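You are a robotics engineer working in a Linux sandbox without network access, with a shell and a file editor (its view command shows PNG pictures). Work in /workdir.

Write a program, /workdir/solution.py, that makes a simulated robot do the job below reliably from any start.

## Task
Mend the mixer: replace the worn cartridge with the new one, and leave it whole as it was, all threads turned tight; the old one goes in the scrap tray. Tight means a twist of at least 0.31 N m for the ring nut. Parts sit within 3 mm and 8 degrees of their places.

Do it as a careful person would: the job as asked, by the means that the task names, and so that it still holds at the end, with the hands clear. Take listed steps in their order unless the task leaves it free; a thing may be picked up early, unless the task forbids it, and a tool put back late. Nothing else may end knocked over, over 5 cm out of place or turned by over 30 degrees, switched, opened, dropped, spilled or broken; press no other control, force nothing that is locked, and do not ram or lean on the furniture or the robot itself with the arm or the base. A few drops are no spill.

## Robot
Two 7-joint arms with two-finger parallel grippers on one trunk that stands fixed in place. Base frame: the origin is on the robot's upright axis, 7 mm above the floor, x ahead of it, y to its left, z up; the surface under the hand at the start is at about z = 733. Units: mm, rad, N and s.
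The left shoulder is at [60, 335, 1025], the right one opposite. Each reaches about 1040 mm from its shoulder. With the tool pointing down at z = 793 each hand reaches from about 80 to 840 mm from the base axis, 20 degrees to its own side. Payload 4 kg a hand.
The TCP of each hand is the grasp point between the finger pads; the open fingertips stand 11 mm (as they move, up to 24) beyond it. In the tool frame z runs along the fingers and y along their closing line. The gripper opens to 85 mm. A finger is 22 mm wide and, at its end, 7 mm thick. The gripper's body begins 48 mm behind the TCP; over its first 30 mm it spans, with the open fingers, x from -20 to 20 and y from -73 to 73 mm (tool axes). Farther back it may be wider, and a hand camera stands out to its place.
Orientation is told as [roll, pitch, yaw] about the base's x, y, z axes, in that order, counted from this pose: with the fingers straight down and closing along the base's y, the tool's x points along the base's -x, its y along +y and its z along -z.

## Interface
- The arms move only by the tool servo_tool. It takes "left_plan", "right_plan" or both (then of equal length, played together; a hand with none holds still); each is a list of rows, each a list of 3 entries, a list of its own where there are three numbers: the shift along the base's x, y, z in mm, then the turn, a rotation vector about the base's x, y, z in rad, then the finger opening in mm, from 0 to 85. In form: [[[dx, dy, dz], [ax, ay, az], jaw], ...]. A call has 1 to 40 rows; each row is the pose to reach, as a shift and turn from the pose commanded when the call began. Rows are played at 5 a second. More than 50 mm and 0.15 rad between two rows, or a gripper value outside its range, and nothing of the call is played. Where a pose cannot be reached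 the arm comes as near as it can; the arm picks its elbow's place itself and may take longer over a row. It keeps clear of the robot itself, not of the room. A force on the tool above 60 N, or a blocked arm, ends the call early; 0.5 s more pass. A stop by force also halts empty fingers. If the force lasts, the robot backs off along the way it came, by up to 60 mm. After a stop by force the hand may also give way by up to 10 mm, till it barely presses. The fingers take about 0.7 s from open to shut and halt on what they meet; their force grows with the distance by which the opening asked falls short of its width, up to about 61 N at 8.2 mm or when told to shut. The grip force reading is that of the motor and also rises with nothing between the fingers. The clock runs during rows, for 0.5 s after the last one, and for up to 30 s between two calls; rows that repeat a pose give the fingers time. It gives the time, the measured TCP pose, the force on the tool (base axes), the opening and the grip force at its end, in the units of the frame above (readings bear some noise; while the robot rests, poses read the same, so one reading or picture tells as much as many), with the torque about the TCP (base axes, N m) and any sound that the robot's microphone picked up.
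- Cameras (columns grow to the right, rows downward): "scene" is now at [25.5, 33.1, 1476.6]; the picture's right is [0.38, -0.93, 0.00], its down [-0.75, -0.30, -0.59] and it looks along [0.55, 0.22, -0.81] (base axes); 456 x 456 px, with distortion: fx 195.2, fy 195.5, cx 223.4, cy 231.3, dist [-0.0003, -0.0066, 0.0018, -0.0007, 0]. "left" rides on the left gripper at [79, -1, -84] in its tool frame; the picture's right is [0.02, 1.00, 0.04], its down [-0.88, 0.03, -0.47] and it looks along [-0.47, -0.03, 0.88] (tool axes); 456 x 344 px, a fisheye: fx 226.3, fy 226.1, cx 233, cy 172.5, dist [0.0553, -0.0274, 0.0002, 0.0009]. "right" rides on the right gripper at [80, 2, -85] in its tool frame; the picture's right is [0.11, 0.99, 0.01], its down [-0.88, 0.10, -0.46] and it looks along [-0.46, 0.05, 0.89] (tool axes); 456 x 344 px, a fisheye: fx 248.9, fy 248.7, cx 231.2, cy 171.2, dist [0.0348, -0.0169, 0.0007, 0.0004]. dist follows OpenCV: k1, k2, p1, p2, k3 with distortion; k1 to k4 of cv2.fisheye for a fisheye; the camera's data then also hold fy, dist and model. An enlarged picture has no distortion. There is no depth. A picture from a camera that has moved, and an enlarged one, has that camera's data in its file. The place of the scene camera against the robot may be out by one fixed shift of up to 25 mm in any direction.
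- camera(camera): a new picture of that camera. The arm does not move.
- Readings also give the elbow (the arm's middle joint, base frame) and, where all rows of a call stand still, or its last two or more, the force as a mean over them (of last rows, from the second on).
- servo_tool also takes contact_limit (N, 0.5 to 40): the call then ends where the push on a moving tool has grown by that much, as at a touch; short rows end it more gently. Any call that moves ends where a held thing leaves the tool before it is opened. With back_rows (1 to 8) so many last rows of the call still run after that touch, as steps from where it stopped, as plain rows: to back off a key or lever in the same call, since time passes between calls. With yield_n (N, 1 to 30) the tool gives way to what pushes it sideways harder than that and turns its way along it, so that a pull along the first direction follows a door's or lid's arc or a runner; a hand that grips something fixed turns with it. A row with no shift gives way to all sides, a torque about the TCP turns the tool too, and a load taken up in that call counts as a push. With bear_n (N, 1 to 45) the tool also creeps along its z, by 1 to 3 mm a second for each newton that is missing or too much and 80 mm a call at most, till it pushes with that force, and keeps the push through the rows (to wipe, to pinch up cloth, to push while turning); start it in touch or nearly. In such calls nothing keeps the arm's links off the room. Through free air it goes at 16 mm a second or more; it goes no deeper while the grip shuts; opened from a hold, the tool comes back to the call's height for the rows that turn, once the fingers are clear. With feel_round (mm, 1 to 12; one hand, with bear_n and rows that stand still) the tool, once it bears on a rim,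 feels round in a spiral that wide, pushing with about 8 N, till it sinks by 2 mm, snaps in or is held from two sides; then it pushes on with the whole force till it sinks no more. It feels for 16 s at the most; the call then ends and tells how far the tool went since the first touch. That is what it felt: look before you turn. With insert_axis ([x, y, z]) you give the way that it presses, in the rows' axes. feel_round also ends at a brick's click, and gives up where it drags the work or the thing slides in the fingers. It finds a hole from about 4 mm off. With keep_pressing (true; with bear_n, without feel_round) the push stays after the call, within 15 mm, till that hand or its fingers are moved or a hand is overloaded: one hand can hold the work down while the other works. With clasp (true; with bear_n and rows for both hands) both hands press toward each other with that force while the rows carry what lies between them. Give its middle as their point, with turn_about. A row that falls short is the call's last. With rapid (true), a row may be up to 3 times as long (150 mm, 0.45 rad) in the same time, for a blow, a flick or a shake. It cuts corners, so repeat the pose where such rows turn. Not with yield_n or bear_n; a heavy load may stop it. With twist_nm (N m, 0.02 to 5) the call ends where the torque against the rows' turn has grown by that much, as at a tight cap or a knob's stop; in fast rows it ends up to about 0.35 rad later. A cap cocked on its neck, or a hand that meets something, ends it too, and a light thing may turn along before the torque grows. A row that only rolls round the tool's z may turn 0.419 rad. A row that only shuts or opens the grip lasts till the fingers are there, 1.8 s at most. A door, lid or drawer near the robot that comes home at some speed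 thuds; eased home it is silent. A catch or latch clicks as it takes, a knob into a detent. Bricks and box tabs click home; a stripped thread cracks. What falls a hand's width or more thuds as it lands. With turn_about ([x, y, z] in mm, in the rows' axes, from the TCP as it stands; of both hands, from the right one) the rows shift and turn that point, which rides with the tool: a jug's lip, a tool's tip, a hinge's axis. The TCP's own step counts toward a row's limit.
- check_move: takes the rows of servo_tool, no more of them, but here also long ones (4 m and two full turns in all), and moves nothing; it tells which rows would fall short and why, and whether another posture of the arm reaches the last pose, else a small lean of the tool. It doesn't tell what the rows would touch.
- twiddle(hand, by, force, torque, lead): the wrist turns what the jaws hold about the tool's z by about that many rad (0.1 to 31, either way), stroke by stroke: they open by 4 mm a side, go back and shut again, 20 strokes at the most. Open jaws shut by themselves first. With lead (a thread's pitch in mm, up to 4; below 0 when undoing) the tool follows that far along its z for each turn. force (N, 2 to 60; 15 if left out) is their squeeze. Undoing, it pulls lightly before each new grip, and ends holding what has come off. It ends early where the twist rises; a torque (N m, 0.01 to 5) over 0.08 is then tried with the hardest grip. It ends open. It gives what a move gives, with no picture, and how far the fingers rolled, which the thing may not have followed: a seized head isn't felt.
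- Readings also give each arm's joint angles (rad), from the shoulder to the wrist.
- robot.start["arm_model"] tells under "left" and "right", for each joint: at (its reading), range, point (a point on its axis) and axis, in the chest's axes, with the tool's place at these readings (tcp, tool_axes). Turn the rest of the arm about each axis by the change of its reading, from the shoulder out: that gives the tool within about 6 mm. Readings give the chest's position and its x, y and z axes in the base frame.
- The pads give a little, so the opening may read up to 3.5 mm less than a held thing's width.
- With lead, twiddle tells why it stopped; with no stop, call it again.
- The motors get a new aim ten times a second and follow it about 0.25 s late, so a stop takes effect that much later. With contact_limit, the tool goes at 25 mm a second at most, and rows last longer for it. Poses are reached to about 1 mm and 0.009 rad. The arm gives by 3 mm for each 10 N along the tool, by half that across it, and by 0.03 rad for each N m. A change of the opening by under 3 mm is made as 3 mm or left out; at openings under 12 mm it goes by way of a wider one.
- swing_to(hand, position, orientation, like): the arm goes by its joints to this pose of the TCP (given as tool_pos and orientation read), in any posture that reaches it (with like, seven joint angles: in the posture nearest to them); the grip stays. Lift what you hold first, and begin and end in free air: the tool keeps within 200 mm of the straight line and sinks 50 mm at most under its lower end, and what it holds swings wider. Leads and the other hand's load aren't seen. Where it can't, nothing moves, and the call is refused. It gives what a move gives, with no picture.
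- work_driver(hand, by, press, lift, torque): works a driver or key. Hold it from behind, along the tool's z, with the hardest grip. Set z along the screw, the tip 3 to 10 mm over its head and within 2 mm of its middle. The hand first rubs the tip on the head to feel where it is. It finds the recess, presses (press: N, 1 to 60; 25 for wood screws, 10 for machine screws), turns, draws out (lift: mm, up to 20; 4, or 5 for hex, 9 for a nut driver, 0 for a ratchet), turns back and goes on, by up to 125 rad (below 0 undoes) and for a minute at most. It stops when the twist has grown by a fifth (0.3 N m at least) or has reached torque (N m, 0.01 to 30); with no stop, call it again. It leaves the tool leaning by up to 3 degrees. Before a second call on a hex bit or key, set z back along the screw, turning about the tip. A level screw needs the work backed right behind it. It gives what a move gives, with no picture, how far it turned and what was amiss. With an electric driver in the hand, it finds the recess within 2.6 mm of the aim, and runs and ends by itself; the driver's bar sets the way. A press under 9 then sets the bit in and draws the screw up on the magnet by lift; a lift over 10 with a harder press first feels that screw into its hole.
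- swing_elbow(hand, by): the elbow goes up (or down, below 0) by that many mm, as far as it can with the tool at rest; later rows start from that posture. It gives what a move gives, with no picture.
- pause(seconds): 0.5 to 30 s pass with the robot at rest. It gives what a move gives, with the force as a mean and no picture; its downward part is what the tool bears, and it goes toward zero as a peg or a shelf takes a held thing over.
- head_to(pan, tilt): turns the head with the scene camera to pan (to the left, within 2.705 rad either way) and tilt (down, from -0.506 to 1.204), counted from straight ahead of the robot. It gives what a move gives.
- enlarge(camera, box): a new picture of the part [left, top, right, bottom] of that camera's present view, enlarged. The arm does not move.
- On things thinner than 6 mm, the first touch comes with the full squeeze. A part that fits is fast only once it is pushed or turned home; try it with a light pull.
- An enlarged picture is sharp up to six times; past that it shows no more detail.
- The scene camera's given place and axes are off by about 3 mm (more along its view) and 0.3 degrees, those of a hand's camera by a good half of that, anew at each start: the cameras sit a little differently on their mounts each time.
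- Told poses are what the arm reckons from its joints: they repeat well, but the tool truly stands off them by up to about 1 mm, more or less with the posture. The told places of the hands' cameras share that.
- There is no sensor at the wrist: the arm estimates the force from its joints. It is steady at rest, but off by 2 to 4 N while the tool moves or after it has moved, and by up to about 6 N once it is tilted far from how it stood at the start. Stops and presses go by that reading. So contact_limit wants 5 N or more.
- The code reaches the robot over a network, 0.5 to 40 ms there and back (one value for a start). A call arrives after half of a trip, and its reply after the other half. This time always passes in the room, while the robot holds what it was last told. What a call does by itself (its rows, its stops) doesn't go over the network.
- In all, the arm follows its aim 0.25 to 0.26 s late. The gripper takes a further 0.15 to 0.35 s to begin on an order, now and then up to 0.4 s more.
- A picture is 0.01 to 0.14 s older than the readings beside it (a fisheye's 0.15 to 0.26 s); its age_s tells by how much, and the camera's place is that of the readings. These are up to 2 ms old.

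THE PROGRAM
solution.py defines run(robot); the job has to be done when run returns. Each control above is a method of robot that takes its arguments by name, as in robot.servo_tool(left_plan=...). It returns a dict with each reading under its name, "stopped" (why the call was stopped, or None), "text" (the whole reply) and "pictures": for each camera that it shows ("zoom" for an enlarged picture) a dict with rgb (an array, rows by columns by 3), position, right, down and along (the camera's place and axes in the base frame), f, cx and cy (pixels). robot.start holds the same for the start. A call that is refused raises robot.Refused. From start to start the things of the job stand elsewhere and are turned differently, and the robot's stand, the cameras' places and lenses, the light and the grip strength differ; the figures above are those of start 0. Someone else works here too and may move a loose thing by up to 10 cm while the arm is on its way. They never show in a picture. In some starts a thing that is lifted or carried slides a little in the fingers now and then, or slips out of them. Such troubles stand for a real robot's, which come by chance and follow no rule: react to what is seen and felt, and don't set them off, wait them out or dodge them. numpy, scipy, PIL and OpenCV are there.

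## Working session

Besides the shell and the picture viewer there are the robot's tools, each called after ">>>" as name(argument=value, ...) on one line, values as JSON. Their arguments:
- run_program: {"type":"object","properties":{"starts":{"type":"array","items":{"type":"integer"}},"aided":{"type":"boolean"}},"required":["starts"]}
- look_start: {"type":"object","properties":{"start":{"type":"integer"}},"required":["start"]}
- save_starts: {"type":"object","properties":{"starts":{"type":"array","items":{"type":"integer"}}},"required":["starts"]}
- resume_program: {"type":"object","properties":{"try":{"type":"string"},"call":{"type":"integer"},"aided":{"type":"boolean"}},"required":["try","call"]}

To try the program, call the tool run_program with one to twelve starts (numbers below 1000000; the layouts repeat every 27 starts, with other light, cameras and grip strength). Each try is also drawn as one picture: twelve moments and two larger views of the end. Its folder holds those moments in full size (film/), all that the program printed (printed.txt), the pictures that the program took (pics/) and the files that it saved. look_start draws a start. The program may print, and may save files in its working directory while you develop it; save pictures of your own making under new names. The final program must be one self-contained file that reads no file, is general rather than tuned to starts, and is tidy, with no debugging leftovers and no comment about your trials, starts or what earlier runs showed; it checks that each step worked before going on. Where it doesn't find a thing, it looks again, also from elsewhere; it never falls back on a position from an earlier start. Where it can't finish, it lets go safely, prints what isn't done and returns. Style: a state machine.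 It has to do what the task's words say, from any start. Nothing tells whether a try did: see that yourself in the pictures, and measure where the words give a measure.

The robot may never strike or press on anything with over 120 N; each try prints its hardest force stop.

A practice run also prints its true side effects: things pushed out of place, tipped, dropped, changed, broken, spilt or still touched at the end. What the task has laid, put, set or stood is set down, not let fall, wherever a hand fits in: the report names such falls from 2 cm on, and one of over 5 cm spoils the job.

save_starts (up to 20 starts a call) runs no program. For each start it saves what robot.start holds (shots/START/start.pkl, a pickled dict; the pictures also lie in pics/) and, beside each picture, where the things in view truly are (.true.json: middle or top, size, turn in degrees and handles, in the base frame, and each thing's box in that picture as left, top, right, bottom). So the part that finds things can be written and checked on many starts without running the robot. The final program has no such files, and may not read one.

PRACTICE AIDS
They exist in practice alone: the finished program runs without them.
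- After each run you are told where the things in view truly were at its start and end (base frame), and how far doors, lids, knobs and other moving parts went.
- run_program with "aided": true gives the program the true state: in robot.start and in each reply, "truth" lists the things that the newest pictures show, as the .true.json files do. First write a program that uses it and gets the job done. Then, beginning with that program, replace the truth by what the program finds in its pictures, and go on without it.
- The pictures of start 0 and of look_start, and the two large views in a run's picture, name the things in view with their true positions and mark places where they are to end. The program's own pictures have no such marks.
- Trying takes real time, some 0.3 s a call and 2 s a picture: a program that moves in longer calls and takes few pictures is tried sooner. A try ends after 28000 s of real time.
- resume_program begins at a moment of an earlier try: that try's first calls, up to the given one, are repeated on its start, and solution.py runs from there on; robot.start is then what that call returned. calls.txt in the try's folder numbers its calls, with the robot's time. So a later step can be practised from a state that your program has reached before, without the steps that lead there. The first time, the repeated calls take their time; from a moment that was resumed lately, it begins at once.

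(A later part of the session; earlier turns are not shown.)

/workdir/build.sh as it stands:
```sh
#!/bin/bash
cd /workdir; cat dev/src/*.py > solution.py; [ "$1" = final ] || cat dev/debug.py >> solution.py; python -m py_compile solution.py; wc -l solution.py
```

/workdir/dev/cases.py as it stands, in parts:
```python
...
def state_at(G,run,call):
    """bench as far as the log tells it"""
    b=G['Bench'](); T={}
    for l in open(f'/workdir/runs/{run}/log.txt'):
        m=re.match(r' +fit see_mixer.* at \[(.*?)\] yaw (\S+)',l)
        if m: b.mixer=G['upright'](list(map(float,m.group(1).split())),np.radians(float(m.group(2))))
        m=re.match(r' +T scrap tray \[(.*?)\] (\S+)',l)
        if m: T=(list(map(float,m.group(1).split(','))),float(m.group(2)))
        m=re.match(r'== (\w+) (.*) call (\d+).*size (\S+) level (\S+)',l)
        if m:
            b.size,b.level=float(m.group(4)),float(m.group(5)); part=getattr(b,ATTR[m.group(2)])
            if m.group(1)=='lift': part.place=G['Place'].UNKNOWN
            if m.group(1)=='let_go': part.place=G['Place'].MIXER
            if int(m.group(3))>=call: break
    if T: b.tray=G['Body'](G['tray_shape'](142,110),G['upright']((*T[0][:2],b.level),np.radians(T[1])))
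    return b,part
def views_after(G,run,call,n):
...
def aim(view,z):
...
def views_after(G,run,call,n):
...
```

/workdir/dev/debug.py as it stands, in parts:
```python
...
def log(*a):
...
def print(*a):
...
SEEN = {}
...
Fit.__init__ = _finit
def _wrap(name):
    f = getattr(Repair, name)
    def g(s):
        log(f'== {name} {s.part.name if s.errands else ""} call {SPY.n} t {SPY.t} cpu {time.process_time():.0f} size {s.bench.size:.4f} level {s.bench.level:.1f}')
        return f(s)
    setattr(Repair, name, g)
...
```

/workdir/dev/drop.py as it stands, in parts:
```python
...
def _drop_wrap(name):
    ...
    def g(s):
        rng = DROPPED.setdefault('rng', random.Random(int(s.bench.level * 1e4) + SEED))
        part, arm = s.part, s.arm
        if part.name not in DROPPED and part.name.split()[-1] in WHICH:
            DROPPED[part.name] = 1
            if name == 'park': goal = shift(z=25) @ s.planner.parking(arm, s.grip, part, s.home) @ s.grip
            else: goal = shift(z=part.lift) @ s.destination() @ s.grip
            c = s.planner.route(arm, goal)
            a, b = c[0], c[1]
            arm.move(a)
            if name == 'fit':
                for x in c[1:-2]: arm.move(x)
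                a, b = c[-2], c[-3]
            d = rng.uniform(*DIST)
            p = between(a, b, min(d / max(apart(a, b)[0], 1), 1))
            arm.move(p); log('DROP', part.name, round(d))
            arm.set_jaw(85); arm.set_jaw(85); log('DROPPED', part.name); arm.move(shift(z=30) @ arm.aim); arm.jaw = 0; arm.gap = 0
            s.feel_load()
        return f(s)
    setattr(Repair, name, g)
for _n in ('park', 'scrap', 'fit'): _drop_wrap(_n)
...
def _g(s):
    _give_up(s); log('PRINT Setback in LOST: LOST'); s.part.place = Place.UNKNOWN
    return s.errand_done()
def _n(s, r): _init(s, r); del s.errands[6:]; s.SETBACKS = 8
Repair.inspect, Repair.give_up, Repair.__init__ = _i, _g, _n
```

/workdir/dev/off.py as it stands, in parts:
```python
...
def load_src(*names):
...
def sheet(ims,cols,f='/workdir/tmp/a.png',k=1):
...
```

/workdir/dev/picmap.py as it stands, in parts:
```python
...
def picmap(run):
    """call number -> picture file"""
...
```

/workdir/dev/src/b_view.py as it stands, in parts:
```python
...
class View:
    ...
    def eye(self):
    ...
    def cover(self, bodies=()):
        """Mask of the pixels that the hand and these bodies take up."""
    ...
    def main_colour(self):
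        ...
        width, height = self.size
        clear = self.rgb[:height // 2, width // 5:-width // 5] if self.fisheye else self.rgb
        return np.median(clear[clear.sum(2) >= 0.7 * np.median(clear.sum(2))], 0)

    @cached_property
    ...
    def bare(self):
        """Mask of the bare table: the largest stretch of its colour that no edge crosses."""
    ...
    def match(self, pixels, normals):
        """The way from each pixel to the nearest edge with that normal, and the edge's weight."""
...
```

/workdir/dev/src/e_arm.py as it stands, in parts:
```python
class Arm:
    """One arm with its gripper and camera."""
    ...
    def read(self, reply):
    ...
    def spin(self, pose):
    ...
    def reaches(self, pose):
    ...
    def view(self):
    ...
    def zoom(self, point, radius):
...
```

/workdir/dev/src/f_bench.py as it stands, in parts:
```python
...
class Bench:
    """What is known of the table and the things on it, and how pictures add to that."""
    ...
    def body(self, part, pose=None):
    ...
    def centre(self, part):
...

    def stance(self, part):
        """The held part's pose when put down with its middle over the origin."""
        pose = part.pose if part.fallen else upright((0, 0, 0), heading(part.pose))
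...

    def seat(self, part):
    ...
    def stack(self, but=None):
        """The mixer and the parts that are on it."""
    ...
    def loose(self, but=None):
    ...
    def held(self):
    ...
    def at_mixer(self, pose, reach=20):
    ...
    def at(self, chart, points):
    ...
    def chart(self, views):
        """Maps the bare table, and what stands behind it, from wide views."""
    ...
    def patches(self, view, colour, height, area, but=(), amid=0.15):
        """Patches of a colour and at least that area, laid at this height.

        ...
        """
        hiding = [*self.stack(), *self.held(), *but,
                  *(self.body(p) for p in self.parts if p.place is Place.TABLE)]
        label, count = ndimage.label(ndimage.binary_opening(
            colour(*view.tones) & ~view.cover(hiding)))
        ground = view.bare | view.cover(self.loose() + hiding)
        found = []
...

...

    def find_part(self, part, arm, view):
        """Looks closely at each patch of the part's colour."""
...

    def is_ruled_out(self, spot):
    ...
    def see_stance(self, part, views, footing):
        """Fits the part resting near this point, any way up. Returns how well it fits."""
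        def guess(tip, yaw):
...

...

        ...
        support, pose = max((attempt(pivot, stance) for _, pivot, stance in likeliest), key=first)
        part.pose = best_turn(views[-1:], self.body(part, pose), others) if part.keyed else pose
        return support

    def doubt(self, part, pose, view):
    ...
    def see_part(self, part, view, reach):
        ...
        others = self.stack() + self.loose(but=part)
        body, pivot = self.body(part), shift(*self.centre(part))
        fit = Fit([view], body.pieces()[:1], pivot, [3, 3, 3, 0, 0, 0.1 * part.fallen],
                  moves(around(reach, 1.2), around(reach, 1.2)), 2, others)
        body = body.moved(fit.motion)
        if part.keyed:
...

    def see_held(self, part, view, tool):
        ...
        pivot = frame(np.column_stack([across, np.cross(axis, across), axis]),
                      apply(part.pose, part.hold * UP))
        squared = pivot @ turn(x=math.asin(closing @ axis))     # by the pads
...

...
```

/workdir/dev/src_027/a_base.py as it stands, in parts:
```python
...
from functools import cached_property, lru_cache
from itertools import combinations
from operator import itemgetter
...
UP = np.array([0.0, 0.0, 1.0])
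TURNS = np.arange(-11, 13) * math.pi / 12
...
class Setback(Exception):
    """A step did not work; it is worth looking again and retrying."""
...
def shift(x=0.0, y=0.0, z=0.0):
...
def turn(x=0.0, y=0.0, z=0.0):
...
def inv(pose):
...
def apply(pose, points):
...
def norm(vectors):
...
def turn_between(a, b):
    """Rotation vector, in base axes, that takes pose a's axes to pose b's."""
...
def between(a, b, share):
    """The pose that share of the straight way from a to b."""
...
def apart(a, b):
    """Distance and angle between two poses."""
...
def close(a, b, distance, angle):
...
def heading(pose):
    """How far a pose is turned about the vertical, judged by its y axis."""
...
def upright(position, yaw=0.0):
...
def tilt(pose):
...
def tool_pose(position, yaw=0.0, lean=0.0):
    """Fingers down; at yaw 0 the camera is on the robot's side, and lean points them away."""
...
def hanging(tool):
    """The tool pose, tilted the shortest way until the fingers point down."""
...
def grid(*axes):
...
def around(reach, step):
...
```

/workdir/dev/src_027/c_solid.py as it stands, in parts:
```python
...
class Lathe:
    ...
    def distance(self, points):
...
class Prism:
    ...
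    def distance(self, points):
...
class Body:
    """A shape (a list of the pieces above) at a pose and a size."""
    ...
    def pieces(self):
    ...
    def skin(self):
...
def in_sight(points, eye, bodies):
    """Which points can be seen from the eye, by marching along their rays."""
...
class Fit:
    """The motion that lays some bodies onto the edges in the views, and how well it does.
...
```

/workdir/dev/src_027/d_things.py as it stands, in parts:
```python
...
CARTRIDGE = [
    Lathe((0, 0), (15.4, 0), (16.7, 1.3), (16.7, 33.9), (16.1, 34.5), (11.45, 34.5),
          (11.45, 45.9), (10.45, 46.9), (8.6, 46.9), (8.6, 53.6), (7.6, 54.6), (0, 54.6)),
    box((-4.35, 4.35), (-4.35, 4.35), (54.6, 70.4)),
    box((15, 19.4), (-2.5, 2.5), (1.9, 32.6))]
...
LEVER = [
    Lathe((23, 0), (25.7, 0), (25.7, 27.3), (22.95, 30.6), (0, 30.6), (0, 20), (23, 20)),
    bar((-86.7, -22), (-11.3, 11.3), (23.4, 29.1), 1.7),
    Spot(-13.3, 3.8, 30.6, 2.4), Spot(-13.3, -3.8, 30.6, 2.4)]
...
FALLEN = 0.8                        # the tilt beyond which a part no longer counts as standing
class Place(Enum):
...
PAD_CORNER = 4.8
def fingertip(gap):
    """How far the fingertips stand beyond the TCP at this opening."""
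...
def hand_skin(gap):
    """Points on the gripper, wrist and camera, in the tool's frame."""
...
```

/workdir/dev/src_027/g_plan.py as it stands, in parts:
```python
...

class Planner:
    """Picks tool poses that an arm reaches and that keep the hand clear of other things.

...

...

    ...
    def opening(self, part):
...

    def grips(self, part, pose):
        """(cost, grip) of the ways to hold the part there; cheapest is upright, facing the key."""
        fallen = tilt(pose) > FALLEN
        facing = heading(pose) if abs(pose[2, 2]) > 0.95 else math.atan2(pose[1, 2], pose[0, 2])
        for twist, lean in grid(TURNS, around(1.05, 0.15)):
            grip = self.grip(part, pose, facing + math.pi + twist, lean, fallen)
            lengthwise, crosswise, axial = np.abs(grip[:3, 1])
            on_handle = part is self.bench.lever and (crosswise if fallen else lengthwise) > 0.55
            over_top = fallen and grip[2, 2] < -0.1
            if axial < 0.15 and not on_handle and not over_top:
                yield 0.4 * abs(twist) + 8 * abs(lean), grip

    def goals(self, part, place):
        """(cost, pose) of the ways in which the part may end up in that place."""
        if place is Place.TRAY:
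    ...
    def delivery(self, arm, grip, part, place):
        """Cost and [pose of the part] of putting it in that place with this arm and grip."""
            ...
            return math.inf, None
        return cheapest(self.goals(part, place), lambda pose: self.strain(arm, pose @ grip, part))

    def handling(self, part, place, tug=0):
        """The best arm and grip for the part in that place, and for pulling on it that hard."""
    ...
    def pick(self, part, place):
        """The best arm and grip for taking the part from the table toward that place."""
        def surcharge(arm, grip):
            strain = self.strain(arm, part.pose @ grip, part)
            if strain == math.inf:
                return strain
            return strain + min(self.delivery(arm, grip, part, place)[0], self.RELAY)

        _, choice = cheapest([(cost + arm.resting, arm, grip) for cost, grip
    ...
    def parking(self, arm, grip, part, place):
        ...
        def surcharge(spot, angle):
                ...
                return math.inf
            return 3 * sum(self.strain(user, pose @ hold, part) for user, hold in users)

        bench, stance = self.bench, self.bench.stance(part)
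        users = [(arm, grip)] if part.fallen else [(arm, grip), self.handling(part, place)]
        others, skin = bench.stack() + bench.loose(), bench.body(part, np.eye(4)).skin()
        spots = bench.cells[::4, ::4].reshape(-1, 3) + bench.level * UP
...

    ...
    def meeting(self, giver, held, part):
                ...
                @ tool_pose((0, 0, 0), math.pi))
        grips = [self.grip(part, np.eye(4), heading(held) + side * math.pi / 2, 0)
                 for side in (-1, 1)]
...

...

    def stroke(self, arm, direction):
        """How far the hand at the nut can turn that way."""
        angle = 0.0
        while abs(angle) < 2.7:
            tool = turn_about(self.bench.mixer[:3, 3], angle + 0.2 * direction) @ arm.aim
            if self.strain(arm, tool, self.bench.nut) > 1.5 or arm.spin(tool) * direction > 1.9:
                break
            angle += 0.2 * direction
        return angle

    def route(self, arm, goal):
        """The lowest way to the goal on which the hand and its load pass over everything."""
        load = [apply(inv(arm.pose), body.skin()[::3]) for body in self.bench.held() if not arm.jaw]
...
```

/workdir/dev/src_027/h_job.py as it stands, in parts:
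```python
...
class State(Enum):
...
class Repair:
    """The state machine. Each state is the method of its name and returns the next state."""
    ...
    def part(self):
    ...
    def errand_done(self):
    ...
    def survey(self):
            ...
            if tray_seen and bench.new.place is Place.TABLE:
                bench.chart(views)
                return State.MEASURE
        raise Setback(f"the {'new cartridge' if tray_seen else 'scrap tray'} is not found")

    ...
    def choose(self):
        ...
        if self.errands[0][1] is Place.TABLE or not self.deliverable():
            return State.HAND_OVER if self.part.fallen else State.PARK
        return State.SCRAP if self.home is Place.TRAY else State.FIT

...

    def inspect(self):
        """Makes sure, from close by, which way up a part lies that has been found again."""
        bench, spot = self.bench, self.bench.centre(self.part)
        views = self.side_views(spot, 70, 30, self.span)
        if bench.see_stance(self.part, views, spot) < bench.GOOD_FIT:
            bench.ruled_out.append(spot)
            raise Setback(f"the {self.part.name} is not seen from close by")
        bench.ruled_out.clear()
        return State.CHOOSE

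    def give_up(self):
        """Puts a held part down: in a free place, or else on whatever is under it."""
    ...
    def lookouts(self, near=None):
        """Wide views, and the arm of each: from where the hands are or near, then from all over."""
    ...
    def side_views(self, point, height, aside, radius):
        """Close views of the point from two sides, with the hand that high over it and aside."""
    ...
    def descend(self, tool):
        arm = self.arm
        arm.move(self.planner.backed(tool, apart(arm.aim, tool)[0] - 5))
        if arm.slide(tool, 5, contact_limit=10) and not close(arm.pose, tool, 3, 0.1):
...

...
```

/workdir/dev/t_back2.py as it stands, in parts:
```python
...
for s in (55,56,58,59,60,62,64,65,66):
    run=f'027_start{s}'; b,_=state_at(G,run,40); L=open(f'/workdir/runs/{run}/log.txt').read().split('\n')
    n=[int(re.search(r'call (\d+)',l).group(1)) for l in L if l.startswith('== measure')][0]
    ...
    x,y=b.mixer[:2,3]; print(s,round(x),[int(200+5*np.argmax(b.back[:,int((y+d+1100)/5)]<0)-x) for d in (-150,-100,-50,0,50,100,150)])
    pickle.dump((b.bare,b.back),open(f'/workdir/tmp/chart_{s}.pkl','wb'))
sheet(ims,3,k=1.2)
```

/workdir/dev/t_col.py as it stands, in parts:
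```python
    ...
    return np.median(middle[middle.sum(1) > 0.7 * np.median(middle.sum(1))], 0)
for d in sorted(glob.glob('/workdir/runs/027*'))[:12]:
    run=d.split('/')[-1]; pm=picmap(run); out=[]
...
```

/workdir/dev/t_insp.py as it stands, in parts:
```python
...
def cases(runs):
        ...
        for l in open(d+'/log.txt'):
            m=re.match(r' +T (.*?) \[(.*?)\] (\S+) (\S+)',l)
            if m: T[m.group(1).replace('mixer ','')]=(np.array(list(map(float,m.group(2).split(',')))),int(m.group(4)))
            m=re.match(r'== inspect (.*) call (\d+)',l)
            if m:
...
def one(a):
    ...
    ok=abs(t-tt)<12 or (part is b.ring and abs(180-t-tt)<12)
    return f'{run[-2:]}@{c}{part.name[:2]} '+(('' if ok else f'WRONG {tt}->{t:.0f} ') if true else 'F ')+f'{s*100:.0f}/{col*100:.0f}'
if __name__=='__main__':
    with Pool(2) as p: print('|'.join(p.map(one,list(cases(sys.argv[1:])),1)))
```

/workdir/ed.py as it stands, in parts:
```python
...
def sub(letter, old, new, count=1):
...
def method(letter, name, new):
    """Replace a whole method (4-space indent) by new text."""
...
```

```bash
cd /workdir && python seg.py 027_start56 1003 1036 "new cart" Q | cut -c1-190; python seg.py 027_start57 357 368 "worn" | cut -c1-140; python - <<'E'
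import sys; sys.path.insert(0,'dev')
from cases import *
pm=picmap('027_start57'); ks=[k for k in pm if k>364 and 'zoom' not in pm[k]][:2]
pm2=picmap('027_start58'); 
import glob
fs=[pm[k] for k in ks]+[f for f in sorted(glob.glob('runs/027_start58/fit_6*.jpg')) if 608<int(f[-7:-4])<626]+[f for f in sorted(glob.glob('runs/027_start67/fit_4*.jpg')) if 436<int(f[-7:-4])<444]+[f for f in sorted(glob.glob('runs/027_start54/fit_3*.jpg')) if 318<int(f[-7:-4])<326]
sheet([cv2.imread(f) for f in fs],4,k=0.7)
E
```

```text
 #1003 l t1718.7 8x[-0.3 3.4 150.0|0 0 0.00|85] -> 460.8 49.4 1058.5 | 0.004 -0.021 -1.576 F 0.6 0.4 1.9 Tz -0.16 gap 85.2 q 0.5 0.4 -0.2 1.3 0.1 1.4 -2.2
 #1004 l t1719.6 2x[0.0 0.0 0.0|0.02 0 -0.00|85] -> 461.2 49.6 1058.6 | 0.000 -0.004 -1.576 F 1.8 -0.4 1.5 Tz 0.01 gap 85.2 q 0.5 0.4 -0.2 1.3 0.1 1.4 -2.2
 #1005 l t1721.1 5x[0.0 0.0 63.2|0 0 0.00|85] -> 460.8 49.6 1121.5 | 0.000 -0.004 -1.576 F -0.1 -1.0 1.3 Tz -0.05 gap 85.2 q 0.5 0.4 -0.2 1.1 0.1 1.6 -2.2
 #1006 swing l t1724.3 -> 444.4 539.1 1083.0 | 0.002 -0.001 -0.942 F 2.5 0.4 -0.8 Tz -0.03 gap 85.2 q -0.5 0.3 0.1 1.4 -0.0 1.5 -1.7
 #1007 r t1728.4 18x[0.0 0.0 0.0|-1.57 0 0.00|0] -> 461.1 -0.1 897.2 | -0.003 0.002 3.138 F 0.3 1.1 -0.5 Tz 0.03 gap 23.2 q 0.6 0.6 -0.1 1.5 0.0 1.0 -0.7
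 T new cartridge [462.0, -1.0, 871.0] -18.0 0 [835.0, 908.0]
== park new cartridge call 1007 t 1728.4
 #1009 r t1731.5 13x[78.9 -39.8 0.0|0 0 1.05|0] -> 539.7 -40.2 897.5 | 0.002 0.000 -2.094 F 0.1 1.2 -0.8 Tz 0.1 gap 23.2 q 0.4 0.7 -0.3 1.3 0.2 1.1 0.3
 T new cartridge [541.0, -40.0, 871.0] 42.0 0 [835.0, 908.0]
 #1010 r t1733.0 5x[0.1 0.2 -63.4|0 0 -0.00|0] -> 540.1 -39.7 833.7 | 0.002 0.000 -2.094 F -0.3 1.9 0.5 Tz 0.09 gap 23.2 q 0.4 0.8 -0.3 1.4 0.3 1.0 0.3
 T new cartridge [541.0, -39.0, 808.0] 42.0 0 [771.0, 844.0]
 #1012 r t1734.5 3x[0.5 0.6 -13.8|0 0 -0.01|0] -> 540.8 -39.0 819.9 | 0.002 -0.002 -2.103 F -0.2 0.9 0.6 Tz 0.17 gap 23.2 q 0.4 0.8 -0.3 1.4 0.3 1.0 0.3
 T new cartridge [542.0, -38.0, 794.0] 42.0 0 [758.0, 831.0]
 #1013 r t1736.3 5x[-0.1 -0.1 -16.1|0 0 -0.00|0] {'contact_limit': 6.0} -> 541.0 -38.7 810.0 | 0.002 0.000 -2.112 F 0.2 0.8 0.6 Tz 0.12 gap 23.2 q 0.4 0.9 -0.3 1.4 0.3 0.9 0.3
 T new cartridge [542.0, -38.0, 784.0] 41.0 0 [747.0, 820.0]
 #1014 r t1737.6 2x[0.0 0.0 0.0|0 0 0.00|39] -> 541.0 -38.7 810.0 | 0.002 0.000 -2.112 F 0.3 1.1 0.4 Tz 0.12 gap 38.8 q 0.4 0.9 -0.3 1.4 0.3 0.9 0.3
 #1015 r t1739.1 5x[-0.1 0.0 46.0|0 0 0.00|39] -> 540.4 -39.2 856.3 | 0.002 0.000 -2.112 F 0.3 0.5 -0.9 Tz 0.15 gap 38.8 q 0.4 0.8 -0.3 1.3 0.2 1.0 0.3
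 fit see_part sup 0.64 d [-0.21 0.12 1.01] deg [0. 0. 0.] at [540.18 -39.29 747.74] yaw -139.2
 fit see_part sup 0.68 d [-0. -0.05 -0.12] deg [ 0. 0. -0.15] at [540.18 -39.34 747.62] yaw 41.1
== choose new cartridge call 1016 t 1739.1
== pick_up new cartridge call 1016 t 1739.1
 #1017 r t1743.5 12x[0.0 0.0 265.8|0 0 0.00|39] -> 539.8 -39.1 1121.8 | 0.002 0.000 -2.110 F 0.2 2.4 -1.0 Tz -0.06 gap 38.8 q 0.4 0.7 -0.3 0.7 0.2 1.8 0.4
 #1018 swing r t1748.0 -> 444.6 -538.4 1083.3 | -0.002 -0.004 -1.939 F -0.7 1.8 -0.6 Tz 0.01 gap 38.8 q -0.5 0.3 -0.0 1.4 0.0 1.5 1.7
 #1020 l t1753.3 24x[95.8 -578.5 0.0|0 0 -1.48|39] -> 541.0 -39.6 1083.4 | -0.002 0.004 -2.426 F -0.6 1.4 0.6 Tz -0.14 gap 39.1 q 0.6 0.8 -0.4 0.5 0.3 1.8 -1.5
 #1021 l t1755.8 10x[-0.4 0.1 -227.3|0 0 0.00|39] -> 540.3 -39.3 855.8 | 0.002 -0.002 -2.424 F -0.2 -0.1 -0.3 Tz 0.17 gap 39.1 q 0.5 0.9 -0.4 1.1 0.3 1.2 -1.6
 fit see_part sup 0.68 d [-0.13 0.37 -0.15] deg [0. 0. 0.] at [540.05 -38.97 747.47] yaw 41.1
 fit see_part sup 0.71 d [-0.02 -0.02 -0.06] deg [ 0. 0. -0.11] at [540.02 -38.99 747.41] yaw 41.0
 #1023 l t1758.4 3x[-0.2 0.3 -5.0|0 0 -0.00|39] -> 540.3 -39.4 851.4 | 0.002 -0.002 -2.424 F 0.9 -0.4 -0.4 Tz 0.19 gap 39.1 q 0.5 0.9 -0.3 1.1 0.3 1.1 -1.6
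 #1024 l t1759.5 3x[-0.1 0.2 -13.9|0 0 -0.00|39] {'contact_limit': 10} -> 539.1 -39.6 836.6 | 0.000 -0.002 -2.426 F 0.8 0.1 1.5 Tz 0.11 gap 39.1 q 0.5 0.9 -0.3 1.2 0.3 1.1 -1.
 fit see_part sup 0.67 d [ 0.04 -0.37 -1.07] deg [0. 0. 0.] at [540.06 -39.36 746.34] yaw 41.0
 fit see_part sup 0.70 d [-0. -0.02 -0.03] deg [0. 0. 0.13] at [540.06 -39.39 746.31] yaw 41.2
 #1026 l t1762.0 3x[0.0 0.0 -5.0|0 0 0.00|39] -> 540.3 -39.2 832.1 | 0.002 -0.002 -2.424 F 0.0 0.3 0.7 Tz 0.01 gap 39.1 q 0.5 0.9 -0.3 1.2 0.3 1.1 -1.6
 #1027 l t1763.5 5x[-0.1 0.1 -22.5|0 0 -0.00|39] {'contact_limit': 10} -> 539.5 -39.3 809.2 | 0.000 -0.002 -2.424 F 0.7 -0.3 0.8 Tz 0.13 gap 39.1 q 0.5 1.0 -0.4 1.2 0.3 1.1 -1
 fit see_part sup 0.65 d [-0.09 0.51 0.24] deg [0. 0. 0.] at [539.98 -38.88 746.55] yaw 41.2
 fit see_part sup 0.70 d [ 0.02 -0. 0.03] deg [ 0. 0. -0.01] at [539.99 -38.88 746.58] yaw 41.1
 #1029 l t1766.3 2x[0.0 0.0 0.0|0 0 0.00|0] -> 539.7 -39.3 809.7 | -0.007 0.002 -2.424 F 0.4 -0.5 0.7 Tz 0.07 gap 23.2 q 0.5 1.0 -0.3 1.2 0.3 1.1 -1.6
== lift new cartridge call 1029 t 1766.3
 #1030 l t1768.4 8x[0.0 0.0 46.0|0 0 0.00|0] -> 539.9 -38.9 855.9 | -0.007 0.002 -2.426 F 2.1 -0.4 -0.9 Tz -0.16 gap 23.2 q 0.5 0.9 -0.4 1.1 0.3 1.2 -1.6
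 T new cartridge [541.0, -37.0, 830.0] 41.0 0 [794.0, 867.0]
== choose new cartridge call 1031 t 1768.4
== fit new cartridge call 1031 t 1768.4
 T new cartridge [542.0, -37.0, 830.0] 41.0 0 [794.0, 867.0]
 #1033 l t1770.4 6x[0.0 0.0 84.3|0 0 0.00|0] -> 539.5 -38.6 940.0 | -0.001 0.002 -2.426 F -0.3 1.4 -1.9 Tz -0.17 gap 23.2 q 0.5 0.8 -0.4 1.0 0.3 1.4 -1.5
 T new cartridge [541.0, -37.0, 914.0] 41.0 0 [878.0, 951.0]
 #1034 l t1776.1 26x[153.5 299.3 -0.0|0 -0.01 -2.31|0] -> 689.5 246.1 940.9 | 0.005 0.039 1.529 F -6.7 -15.1 2.8 Tz 0.03 gap 23.2 q -0.2 1.0 -0.9 0.8 0.7 1.5 1.2
 T new cartridge [689.0, 242.0, 915.0] -93.0 8 [876.0, 954.0]
PRINT Setback in FIT: the hand fell short of its goal
== recover new cartridge call 1034 t 1776.1
 #1035 l t1777.0 2x[0.0 0.0 0.0|0 0 0.00|0] -> 689.6 246.4 941.1 | 0.005 0.039 1.529 F -7.0 -14.9 3.0 Tz 0.04 gap 23.2 q -0.2 1.0 -0.9 0.8 0.7 1.5 1.2
 T new cartridge [689.0, 243.0, 916.0] -93.0 9 [877.0, 955.0]
 #1036 l t1778.5 5x[0.0 0.0 46.0|0 0 0.00|0] -> 693.1 260.1 986.0 | -0.005 0.005 1.545 F 1.6 2.1 -1.3 Tz -0.1 gap 23.2 q -0.1 1.0 -0.9 0.7 0.7 1.7 1.2
 T new cartridge [693.0, 256.0, 960.0] -92.0 12 [921.0, 1000.0]
== park new cartridge call 1036 t 1778.5
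 T new cartridge [693.0, 257.0, 960.0] -92.0 12 [921.0, 1000.0]
 #357 l t659.0 3x[1.3 -1.5 -13.3|0 0 -0.00|49] {'contact_limit': 10} -> 738.1 -7.1 800.1 | 0.004 0.150 2.269 F -0.4 1.2 2.7 Tz -0.15 gap 49.
 fit see_part sup 0.58 d [ 0.44 -0.36 0.38] deg [0. 0. 0.03] at [733.43 -1.33 760.16] yaw 129.9
 fit see_part sup 0.59 d [ 0.01 0.03 -0.06] deg [ 0. 0. -0.05] at [733.45 -1.29 760.1 ] yaw 129.8
 #359 l t661.4 3x[0.5 -0.6 -4.9|0 0 0.00|49] -> 739.1 -6.9 795.4 | 0.004 0.152 2.269 F 0.2 -0.5 2.5 Tz 0.05 gap 49.3
 #360 l t663.0 5x[1.8 -2.9 -22.4|0 0 -0.00|49] {'contact_limit': 10} -> 740.5 -10.9 772.9 | -0.003 0.147 2.269 F 0.5 0.3 1.3 Tz 0.23 gap 49.
 fit see_part sup 0.59 d [-0.1 -0.13 -0.77] deg [0. 0. 0.09] at [733.32 -1.45 759.34] yaw 129.9
 fit see_part sup 0.59 d [-0. -0.02 0.02] deg [ 0. 0. -0.03] at [733.33 -1.46 759.35] yaw 129.9
 #362 l t665.9 2x[0.0 0.0 0.0|0 0 0.00|0] -> 740.4 -10.7 772.8 | -0.003 0.147 2.269 F 0.3 0.4 1.4 Tz 0.24 gap 31.9
== lift worn cartridge call 362 t 665.9
 #363 l t668.0 8x[-4.4 5.3 45.5|0 0 0.00|0] -> 736.1 -5.2 818.4 | -0.003 0.147 2.269 F 0.8 -1.7 -0.2 Tz -0.14 gap 31.9
 T worn cartridge [751.0, -24.0, 806.0] -140.0 90 [783.0, 829.0]
== choose worn cartridge call 364 t 668.0
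== scrap worn cartridge call 364 t 668.0
 #366 l t670.2 6x[-3.7 1.7 68.8|0 0 0.00|0] -> 732.2 -3.7 887.0 | -0.003 0.147 2.269 F 0.3 -1.0 0.4 Tz -0.17 gap 31.9
 T worn cartridge [747.0, -22.0, 875.0] -140.0 90 [852.0, 898.0]
 #367 l t672.8 10x[-210.4 -97.2 0.1|0 0 0.00|0] -> 521.6 -100.1 887.7 | -0.003 0.147 2.269 F 1.5 1.3 2.1 Tz -0.02 gap 31.9
 T worn cartridge [536.0, -119.0, 876.0] -140.0 90 [853.0, 899.0]
PRINT Setback in SCRAP: the scrap tray is not seen where it was
== recover worn cartridge call 368 t 672.8
```

View /workdir/tmp/a.png

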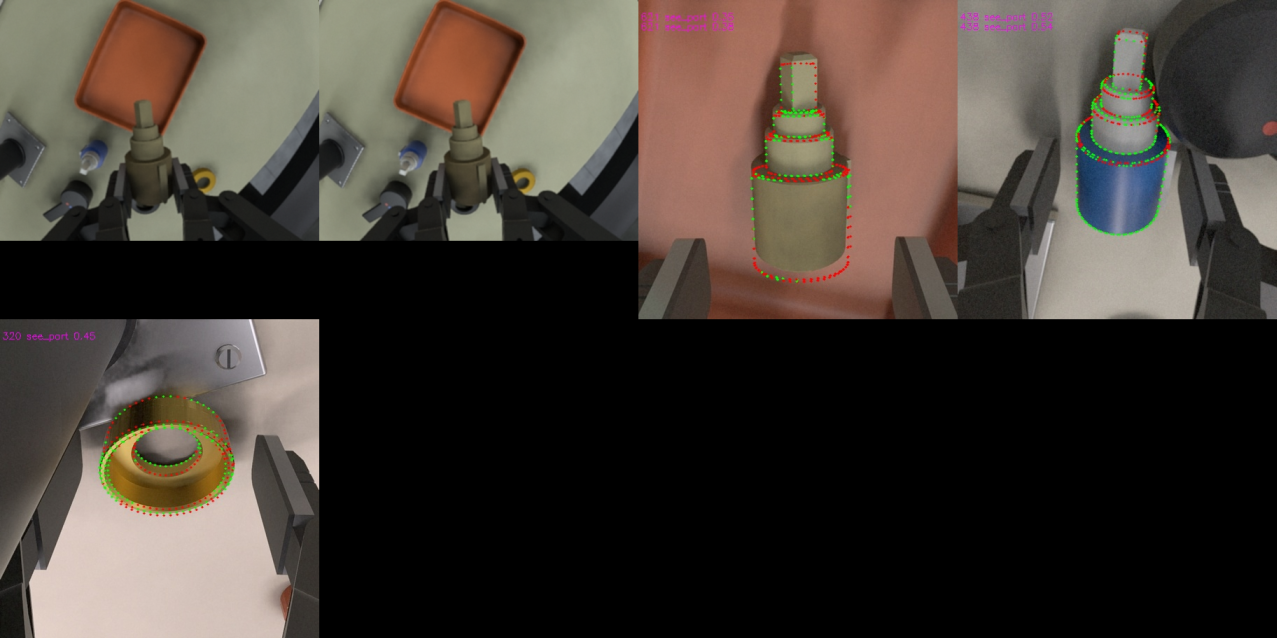

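```bash
cd /workdir && python - <<'E'
from ed import *
sub('b','''        return np.median(clear[clear.sum(2) >= 0.7 * np.median(clear.sum(2))], 0)
''','''        redness = clear[..., 0] / (clear[..., 1] + 1)
        clear = clear[redness <= max(redness.min(), 1.5)]           # the tray does not count
        return np.median(clear[clear.sum(1) >= 0.7 * np.median(clear.sum(1))], 0)
''')
sub('f','''        fit = Fit([view], body.pieces()[:1], pivot, [3, 3, 3, 0, 0, 0.1 * part.fallen],
''','''        fit = Fit([view], body.pieces()[:1], pivot, np.repeat([3, 0.08 * (tilt(body.pose) > 0)], 3),
''')
method('f','find_part','''
    def footings(self, part, view):
        """Points on which the part may rest: under patches of its colour, or on the mixer."""
        but = [Body(self.tray.shape, self.tray.pose, 1.05)] if part.colour is is_red else []
        for patch in self.patches(view, part.colour, min(part.middle, 17), part.radius**2, but)[:5]:
            if np.ptp(patch, axis=0).max() < 150:
                yield np.append(np.median(patch[:, :2], 0), self.level)
        if self.at_mixer(view.pose, 200):
            perches = [(0, 0, max(part.seat, 103)), (-55, 0, 71), (-95, 0, 71)]
            yield from apply(self.mixer, self.size * np.array(perches))

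    def find_part(self, part, arm, view):
        """Looks closely wherever this wide view suggests that the part may be."""
        for footing in self.footings(part, view):
            if (not self.is_ruled_out(footing)
                    and self.see_stance(part, [arm.zoom(footing + 12 * UP, 70)], footing)
                    and not self.is_ruled_out(self.footing(part))):
                part.place = Place.TABLE
                return True
        return False
''')
sub('f','''any way up. Returns how well it fits."""''','''any way up. True if it is there."""''')
sub('f','''if part.keyed else pose
        return support
''','''if part.keyed else pose
        return support > self.GOOD_FIT
''')
sub('f','''    def stance(self, part):
''','''    def footing(self, part):
        """The point under a loose part's middle: on the table, or on what it is perched on."""
        lowest = self.body(part).pieces()[0].skin()[:, 2].min()
        perched = lowest > self.level + 50 and self.at_mixer(part.pose, 150)
        return np.append(self.centre(part)[:2], lowest if perched else self.level)

    def stance(self, part):
''')
E
cat > dev/t_far.py <<'E'
from cases import *
from multiprocessing import Pool
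G=load_src('abcdef'); globals().update(G)
def cases():
    for d in sorted(glob.glob('/workdir/runs/027*')):
        run=d.split('/')[-1]; T={}; done={}
        for l in open(d+'/log.txt'):
            m=re.match(r' +T (.*?) \[(.*?)\] (\S+) (\S+)',l)
            if m: T[m.group(1).replace('mixer ','')]=(np.array(list(map(float,m.group(2).split(',')))),int(m.group(4)))
            m=re.match(r'== inspect (.*) call (\d+)',l)
            if m:
                done[m.group(1)]=done.get(m.group(1),0)+1
                if done[m.group(1)] in (1,): yield run,int(m.group(2)),T[m.group(1)],None
            m=re.match(r'== measure (.*) call (\d+)',l)
            if m: yield run,int(m.group(2)),T['new cartridge'],'new'
class Rec(float):
    def __lt__(s,o): s.v=o; return True
    __array_ufunc__=None
def one(a):
    run,c,(tc,tt),new=a; b,part=state_at(G,run,c+12 if new else c); part=b.new if new else part; part.place=Place.UNKNOWN; vs=views_after(G,run,c-1,1)
    if vs[0].fisheye: return ''
    spot=aim(vs[0],b.level+12)-12*UP; rec=[]; import builtins
    def mx(*x,**k):
        r=builtins.max(*x,**k)
        if k.get('key') is first: rec.append(r[0])
        return r
    G['max']=mx; b.see_stance(part,vs,spot); del G['max']
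    return (norm(tc-spot)<60,round(rec[0],2),f'{run[-2:]}@{c}{part.name[:2]}')
if __name__=='__main__':
    with Pool(2) as p: R=sorted(filter(None,p.map(one,list(cases()),1)))
    print([f'{s}:{n}' for t,s,n in R if not t]); print([f'{s}:{n}' for t,s,n in R if t][:14])
E
cd dev; time python t_far.py
```

```text
['-0.06:62@46le', '-0.04:64@945wo', '0.16:54@181do', '0.19:56@697wo', '0.29:55@851wo', '0.31:65@298ri', '0.36:55@524ri', '0.38:55@321do', '0.39:66@218st', '0.41:66@517do', '0.43:62@356wo', '0.43:64@300do', '0.55:60@173st', '0.55:60@50le']
['0.36:60@11ne', '0.39:66@788wo', '0.45:67@420ne', '0.49:57@340wo', '0.51:60@716wo', '0.51:65@736ne', '0.53:60@521ri', '0.53:65@663wo', '0.53:67@347wo', '0.54:55@995ne', '0.54:58@586wo', '0.56:54@10ne', '0.56:57@533ne', '0.57:58@10ne']
real	1m48.724s
user	3m34.667s
sys	0m0.622s
```

```bash
cd /workdir && python - <<'E'
from ed import *
sub('f','''any way up. True if it is there."""''','''any way up. Returns how well it fits."""''')
sub('f','''if part.keyed else pose
        return support > self.GOOD_FIT
''','''if part.keyed else pose
        return support
''')
method('f','find_part','''
    def find_part(self, part, arm, view):
        """Looks closely wherever this wide view suggests that the part may be."""
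        for footing in filter(self.is_open, self.footings(part, view)):
            support = self.see_stance(part, [arm.zoom(footing + 12 * UP, 70)], footing)
            clutter = 0.2 * (footing[2] > self.level)
            if support > self.FAIR_FIT + clutter and self.is_open(self.footing(part)):
                part.place = Place.TABLE
                return True
        return False
''')
method('f','is_ruled_out','''
    def is_open(self, footing):
        return all(norm(footing - other) > 20 for other in self.ruled_out)
''')
method('g','backed','''
    def backed(self, tool, rise):
        """The tool pose drawn back that high: straight up at the mixer, else along the fingers."""
        if self.bench.at_mixer(tool):
            return shift(z=rise) @ tool
        return tool @ shift(z=rise / min(tool[2, 2], -0.5))
''')
method('g','strain','''
    def strain(self, arm, part, pose, grip):
        """How awkward it is to take the part from this pose, or put it there, with this grip."""
        bench, tool, hand = self.bench, pose @ grip, hand_skin(self.opening(part))
        hover = self.backed(tool, part.lift)
        if not (arm.reaches(tool) and arm.reaches(hover)):
            return math.inf
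        if apply(tool, hand[hand[:, 2] < -18])[:, 2].min() < bench.level + 6:
            return math.inf
        load = bench.body(part, inv(grip)).skin()[::4]
        way = [tool, between(tool, hover, 0.5), hover, shift(z=30) @ hover]
        points = np.concatenate([apply(step, hand) for step in way]
                                + [apply(step, load) for step in way[2:]])
        points[:, 2] = np.maximum(points[:, 2], bench.level + 9)    # low floors do not count
        others = bench.loose(but=part) + bench.stack() * (not bench.at_mixer(pose, 2))
        room = bench.room(points, others).min()
        if room < 3:
            return math.inf
        return 15 / min(room, 25) - 0.6 + 2 * max(abs(arm.spin(tool)) - 2.15, 0)
''')
method('g','grip','''
    def grip(self, part, pose, yaw, lean=0.0, roll=0.0):
        """The grip with the ends of the pads on the part, from above with these angles."""
        fallen = tilt(pose) > FALLEN
        height, width = (part.foot, 2 * part.radius) if fallen else (part.hold, part.waist)
        point = upright(apply(pose, height * self.bench.size * UP), yaw) @ turn(x=roll)
        rise = (11 - PAD_CORNER) * abs(math.sin(lean)) + 22 * abs(roll)
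        rise -= 0.4 * part.radius * math.sin(tilt(pose)) * fallen       # well round a lying part
        depth = fingertip(width * self.bench.size) - PAD_CORNER
        return inv(pose) @ point @ tool_pose(rise * UP, 0, lean) @ shift(z=-depth)
''')
method('g','grips','''
    def grips(self, part, pose):
        """(cost, grip) of the ways to hold the part there; cheapest is upright, facing the key."""
        fallen = tilt(pose) > FALLEN
        facing = heading(pose) if abs(pose[2, 2]) > 0.98 else math.atan2(pose[1, 2], pose[0, 2])
        for twist, lean, roll in grid(TURNS, around(1.05, 0.15), ROLLS if fallen else [0]):
            grip = self.grip(part, pose, facing + math.pi + twist, lean, roll)
            lengthwise, crosswise, axial = np.abs(grip[:3, 1])
            on_handle = part is self.bench.lever and (crosswise if fallen else lengthwise) > 0.55
            if axial < 0.14 and not on_handle:
                relay = self.RELAY * (fallen and covers_top(grip))
                if relay and not OVER: continue
                yield 0.4 * abs(twist) + 8 * abs(lean) + 12 * abs(roll) + relay, grip
''')
sub('g','''class Planner:''','''def covers_top(grip):
    """True if this grip leaves no room for another hand at the part's top."""
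    return grip[2, 2] < -0.1


class Planner:''')
sub('g','self.strain(arm, pose @ grip, part)','self.strain(arm, part, pose, grip)',2)
sub('g','self.strain(user, pose @ hold, part)','self.strain(user, part, pose, hold)')
sub('g','''            strain = self.strain(arm, part.pose @ grip, part)
            if strain == math.inf:
                return strain
            return strain + min(self.delivery(arm, grip, part, place)[0], self.RELAY)
''','''            strain = self.strain(arm, part, part.pose, grip)
            if strain == math.inf:
                return strain
            elsewhere = not close(arm.aim, self.backed(part.pose @ grip, part.lift), 8, 0.2)
            return strain + elsewhere + min(self.delivery(arm, grip, part, place)[0], self.RELAY)
''')
method('g','stroke','''
    def stroke(self, arm, direction):
        """How far the hand at the nut can turn that way."""
        nut, angle = self.bench.nut, 0.0
        grip = inv(self.bench.seat(nut)) @ arm.aim
        while abs(angle) < 2.7:
            pose = self.bench.seat(nut) @ turn(z=angle + 0.2 * direction)
            if self.strain(arm, nut, pose, grip) > 1.5 or arm.spin(pose @ grip) * direction > 1.9:
                break
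            angle += 0.2 * direction
        return angle
''')
E
cat > dev/t_mc.py <<'E'
from t_pick import *
from multiprocessing import Pool
def trial(seed):
    rng=np.random.default_rng(seed); s=rng.choice([55,56,58,59,60,62,64,65,66]); b,_=state_at(G,f'027_start{s}',40)
    b.bare,b.back=pickle.load(open(f'/workdir/tmp/chart_{s}.pkl','rb')); part=getattr(b,sys.argv[1]); tip=np.radians(float(sys.argv[2]))
    for p in b.parts:
        p.place=Place.UNKNOWN
        if p is part: break
    while True:
        r,a=rng.uniform(40,200),rng.uniform(0,6.3); c=b.mixer[:3,3]+[r*np.cos(a),r*np.sin(a),0]
        pose=upright(c,rng.uniform(0,6.3))@turn(y=tip)@turn(z=np.pi)@shift(z=-part.middle); sk=b.body(part,pose).skin()
        part.pose=shift(z=b.level-sk[:,2].min())@pose; sk=b.body(part).skin()
        if b.room(sk+4*UP,b.stack()+b.loose()).min()>0: break
    part.place=Place.TABLE; P=Planner(b,[Arm(R,'left'),Arm(R,'right')]); out=[]
    for G['OVER'],G['ROLLS'] in [(0,[0]),(1,[0]),(0,around(.3,.15)),(1,around(.3,.15))]:
        if out and out[0]: out.append(1); continue
        try: P.pick(part,Place.MIXER); out.append(1)
        except Setback: out.append(0)
    return out,(b.centre(part)-b.mixer[:3,3])[:2].round().astype(int).tolist()+[int(np.degrees(math.atan2(part.pose[1,2],part.pose[0,2])))]
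if __name__=='__main__':
    with Pool(2) as p: Rs=p.map(trial,range(int(sys.argv[3])))
    print(sys.argv[1:3],np.mean([r[0] for r in Rs],0),str([r[1] for r in Rs if not r[0][-1]]).replace(' ',''))
E
cd dev; time python t_mc.py new 90 150; python t_mc.py nut 180 100;  python t_mc.py ring 0 100; python t_mc.py dome 0 100
```

```text
['new', '90'] [0.59 0.73 0.72 0.82] [[61,38,-124],[71,32,-102],[65,62,116],[91,60,-146],[-24,-45,170],[132,61,-106],[83,95,110],[71,-84,-108],[-8,51,-135],[-165,-53,-8],[43,-4,-98],[37,59,2],[68,180,-112],[-60,-6,107],[38,38,172],[64,-38,-139],[19,61,179],[32,69,-49],[33,33,167],[70,36,171],[-58,24,-105],[-52,-40,130],[46,-42,71],[-49,47,75],[26,-63,-26],[38,34,134],[-16,47,33]]
['nut', '180'] [0.93 0.93 0.93 0.93] [[80,21,5],[71,32,-102],[55,0,163],[-8,52,-135],[37,59,2],[46,-23,12],[63,-38,-139]]
['ring', '0'] [0.88 0.88 0.88 0.88] [[80,21,0],[82,79,0],[61,38,0],[71,32,0],[91,60,0],[55,0,0],[47,6,0],[-8,52,0],[42,-4,0],[37,59,0],[46,-23,0],[42,10,0]]
['dome', '0'] [0.93 0.93 0.93 0.93] [[80,21,0],[71,32,0],[55,0,0],[37,59,0],[38,38,0],[63,-38,0],[19,61,0]]
real	0m20.070s
user	0m38.270s
sys	0m0.096s
```

```bash
cd /workdir && sed -i 's/if axial < 0.14 and/if axial < AX and/' dev/src/g_plan.py && sed -i "s/for G\['OVER'\],G\['ROLLS'\] in .*/for G['OVER'],G['ROLLS'],G['AX'] in [(0,[0],.14),(0,[0],.3),(0,[0],.55),(1,[0],.3),(1,[0],.55),(1,around(.3,.15),.3),(1,around(.3,.15),.55)]:/; s/        if out and out\[0\]: out.append(1); continue/        P.PLAY=26 if G['AX']>.5 else 16\n&/" dev/t_mc.py && cd dev && python t_mc.py new 90 300
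```

```text
['new', '90'] [0.63 0.72 0.78 0.84 0.87 0.89 0.92] [[71,32,-102],[-24,-45,170],[83,95,110],[-8,51,-135],[43,-4,-98],[37,59,2],[38,38,172],[64,-38,-139],[19,61,179],[32,69,-49],[33,33,167],[70,36,171],[46,-42,71],[38,34,134],[-16,47,33],[-21,54,112],[-40,-19,-71],[47,2,-85],[24,97,-127],[-4,65,75],[-25,-150,-47],[41,85,-75],[-37,51,80],[50,77,146],[-12,59,-147]]
```

```bash
cd /workdir && python - <<'E'
from ed import *
method('g','grips','''
    def grips(self, part, pose):
        """(cost, grip) of the ways to hold the part there; cheapest is upright, facing the key."""
        fallen = tilt(pose) > FALLEN
        facing = heading(pose) if abs(pose[2, 2]) > 0.98 else math.atan2(pose[1, 2], pose[0, 2])
        skew = 0.3 if fallen and part.shape is CARTRIDGE else 0.14      # that the pads put right
        for twist, lean, roll in grid(TURNS, around(1.05, 0.15), around(0.3 * fallen, 0.15)):
            grip = self.grip(part, pose, facing + math.pi + twist, lean, roll)
            lengthwise, crosswise, axial = np.abs(grip[:3, 1])
            on_handle = part.shape is LEVER and (crosswise if fallen else lengthwise) > 0.55
            if axial < skew and not on_handle:
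                relay = self.RELAY * (fallen and covers_top(grip))
                yield 0.4 * abs(twist) + 8 * (abs(lean) + axial) + 12 * abs(roll) + relay, grip
''')
sub('g','''        users = [(arm, grip)] if part.fallen else [(arm, grip), self.handling(part, place)]
''','''        anew = arm, inv(stance) @ hanging(stance @ grip)
        users = [(arm, grip), anew if part.fallen else self.handling(part, place)]
''')
sub('g','heading(held) + side * math.pi / 2, 0)','heading(held) + side * math.pi / 2)')
sub('f','''        return all(norm(footing - other) > 20 for other in self.ruled_out)
''','''        return self.at(self.back, footing) > 0 and all(
            norm(footing - other) > 20 for other in self.ruled_out)
''')
sub('f','''        hiding = [*self.stack(), *self.held(), *but,
                  *(self.body(p) for p in self.parts if p.place is Place.TABLE)]
''','''        hiding = [*(body if colour is is_black else body.pieces()[0] for body in self.stack()),
                  *(self.body(p) for p in self.parts if p.place in (Place.TABLE, Place.HAND)), *but]
''')
sub('f','view.cover(self.loose() + hiding)','view.cover(self.stack() + self.loose() + hiding)')
sub('f','''        body, pivot = self.body(part), shift(*self.centre(part))
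''','''        body, pivot = self.body(part), shift(*self.centre(part))
        if in_sight(body.skin(), view.eye, self.stack()).mean() < 0.4:
            return True             # under the spout, the earlier look has to do
''')
sub('f','np.repeat([3, 0.08 * (tilt(body.pose) > 0)], 3),','np.repeat([3, 0.08 * tipped], 3),')
sub('f','''        fit = Fit([view], body.pieces()[:1], pivot, np''','''        tipped = tilt(body.pose) > 0.05
        fit = Fit([view], body.pieces()[:1], pivot, np''')
sub('f','apply(part.pose, part.hold * UP))','apply(part.pose, (part.foot if part.fallen else part.hold) * UP))')
method('h','inspect','''
    def inspect(self):
        """Makes sure, from close by, which way up a part lies that has been found again."""
        bench, footing = self.bench, self.bench.footing(self.part)
        views = self.side_views(bench.centre(self.part), 70, 30, self.span)
        if bench.see_stance(self.part, views, footing) < bench.GOOD_FIT:
            bench.ruled_out.append(footing)
            raise Setback(f"the {self.part.name} is not seen from close by")
        bench.ruled_out.clear()
        return State.PICK_UP
''')
sub('h','''            return State.HAND_OVER if self.part.fallen else State.PARK
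''','''            return State.HAND_OVER if self.part.fallen and not covers_top(self.grip) else State.PARK
''')
sub('h','self.planner.backed(tool, apart(arm.aim, tool)[0] - 5)','self.planner.backed(tool, arm.aim[2, 3] - tool[2, 3] - 5)')
sub('h','''                bench.chart(views)
''','''                overhead = islice(self.lookouts(bench.mixer[:2, 3]), 3)
                bench.chart(views + [view for _, view in overhead])
''')
sub('a','import combinations','import combinations, islice')
E
sed -i 's/^_inspect, _give_up, _init = .*/_give_up, _init = Repair.give_up, Repair.__init__/; /^def _i(s)/d; s/^Repair.inspect, Repair.give_up, Repair.__init__ = .*/Repair.give_up, Repair.__init__ = _g, _n/' dev/drop.py
python - <<'E'
s=open('/workdir/dev/debug.py').read()
s=s.replace("""        return f(s)
    setattr""","""        if name == 'measure':
            b = s.bench; pickle.dump((b.bare, b.back), open('chart.pkl', 'wb'))
            im = np.zeros(b.bare.shape + (3,), np.uint8); im[b.bare > 0] = 200; im[b.back < 0, 2] = 255
            im[np.min([x.distance(b.cells + (b.level + 2) * UP) for x in b.stack() + b.loose()], 0) < 2] = (0, 150, 0)
            cv2.imwrite('chart.png', im[::-1, ::-1][:, 60:-60])
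        return f(s)
    setattr""")
s=s.replace("def _wrap(name):","""_stance = Bench.see_stance
def _see_stance(s, part, views, footing):
    r = _stance(s, part, views, footing); log(f'    stance {len(views)} sup {r:.2f} footing', footing.round(), 'centre', s.centre(part).round(), f'tilt {math.degrees(tilt(part.pose)):.0f}'); return r
Bench.see_stance = _see_stance
_likelier = likelier
def likelier(a, b):
    log(f'    likelier {sys._getframe(1).f_code.co_name} {a.support:.2f} {b.support:.2f}'); return _likelier(a, b)
_see_load = Repair.see_load
def _sl(s, view):
    _see_load(s, view); d = inv(s.first_grip) @ s.grip; log('    slid', d[:3, 3].round(1), np.degrees(turn_between(np.eye(4), d)).round())
Repair.see_load = _sl
def _wrap(name):""")
open('/workdir/dev/debug.py','w').write(s)
s=open('/workdir/dev/drop.py').read()
s=s.replace("    return s.errand_done()\n","    if s.errands[0][0] is not s.bench.new and s.bench.at_mixer(shift(*SEEN[s.part.name.replace('lever', 'mixer lever')][0]), 30): return State.WITHDRAW\n    return s.errand_done()\n")
open('/workdir/dev/drop.py','w').write(s)
E
./build.sh
```

```text
2038 solution.py
```

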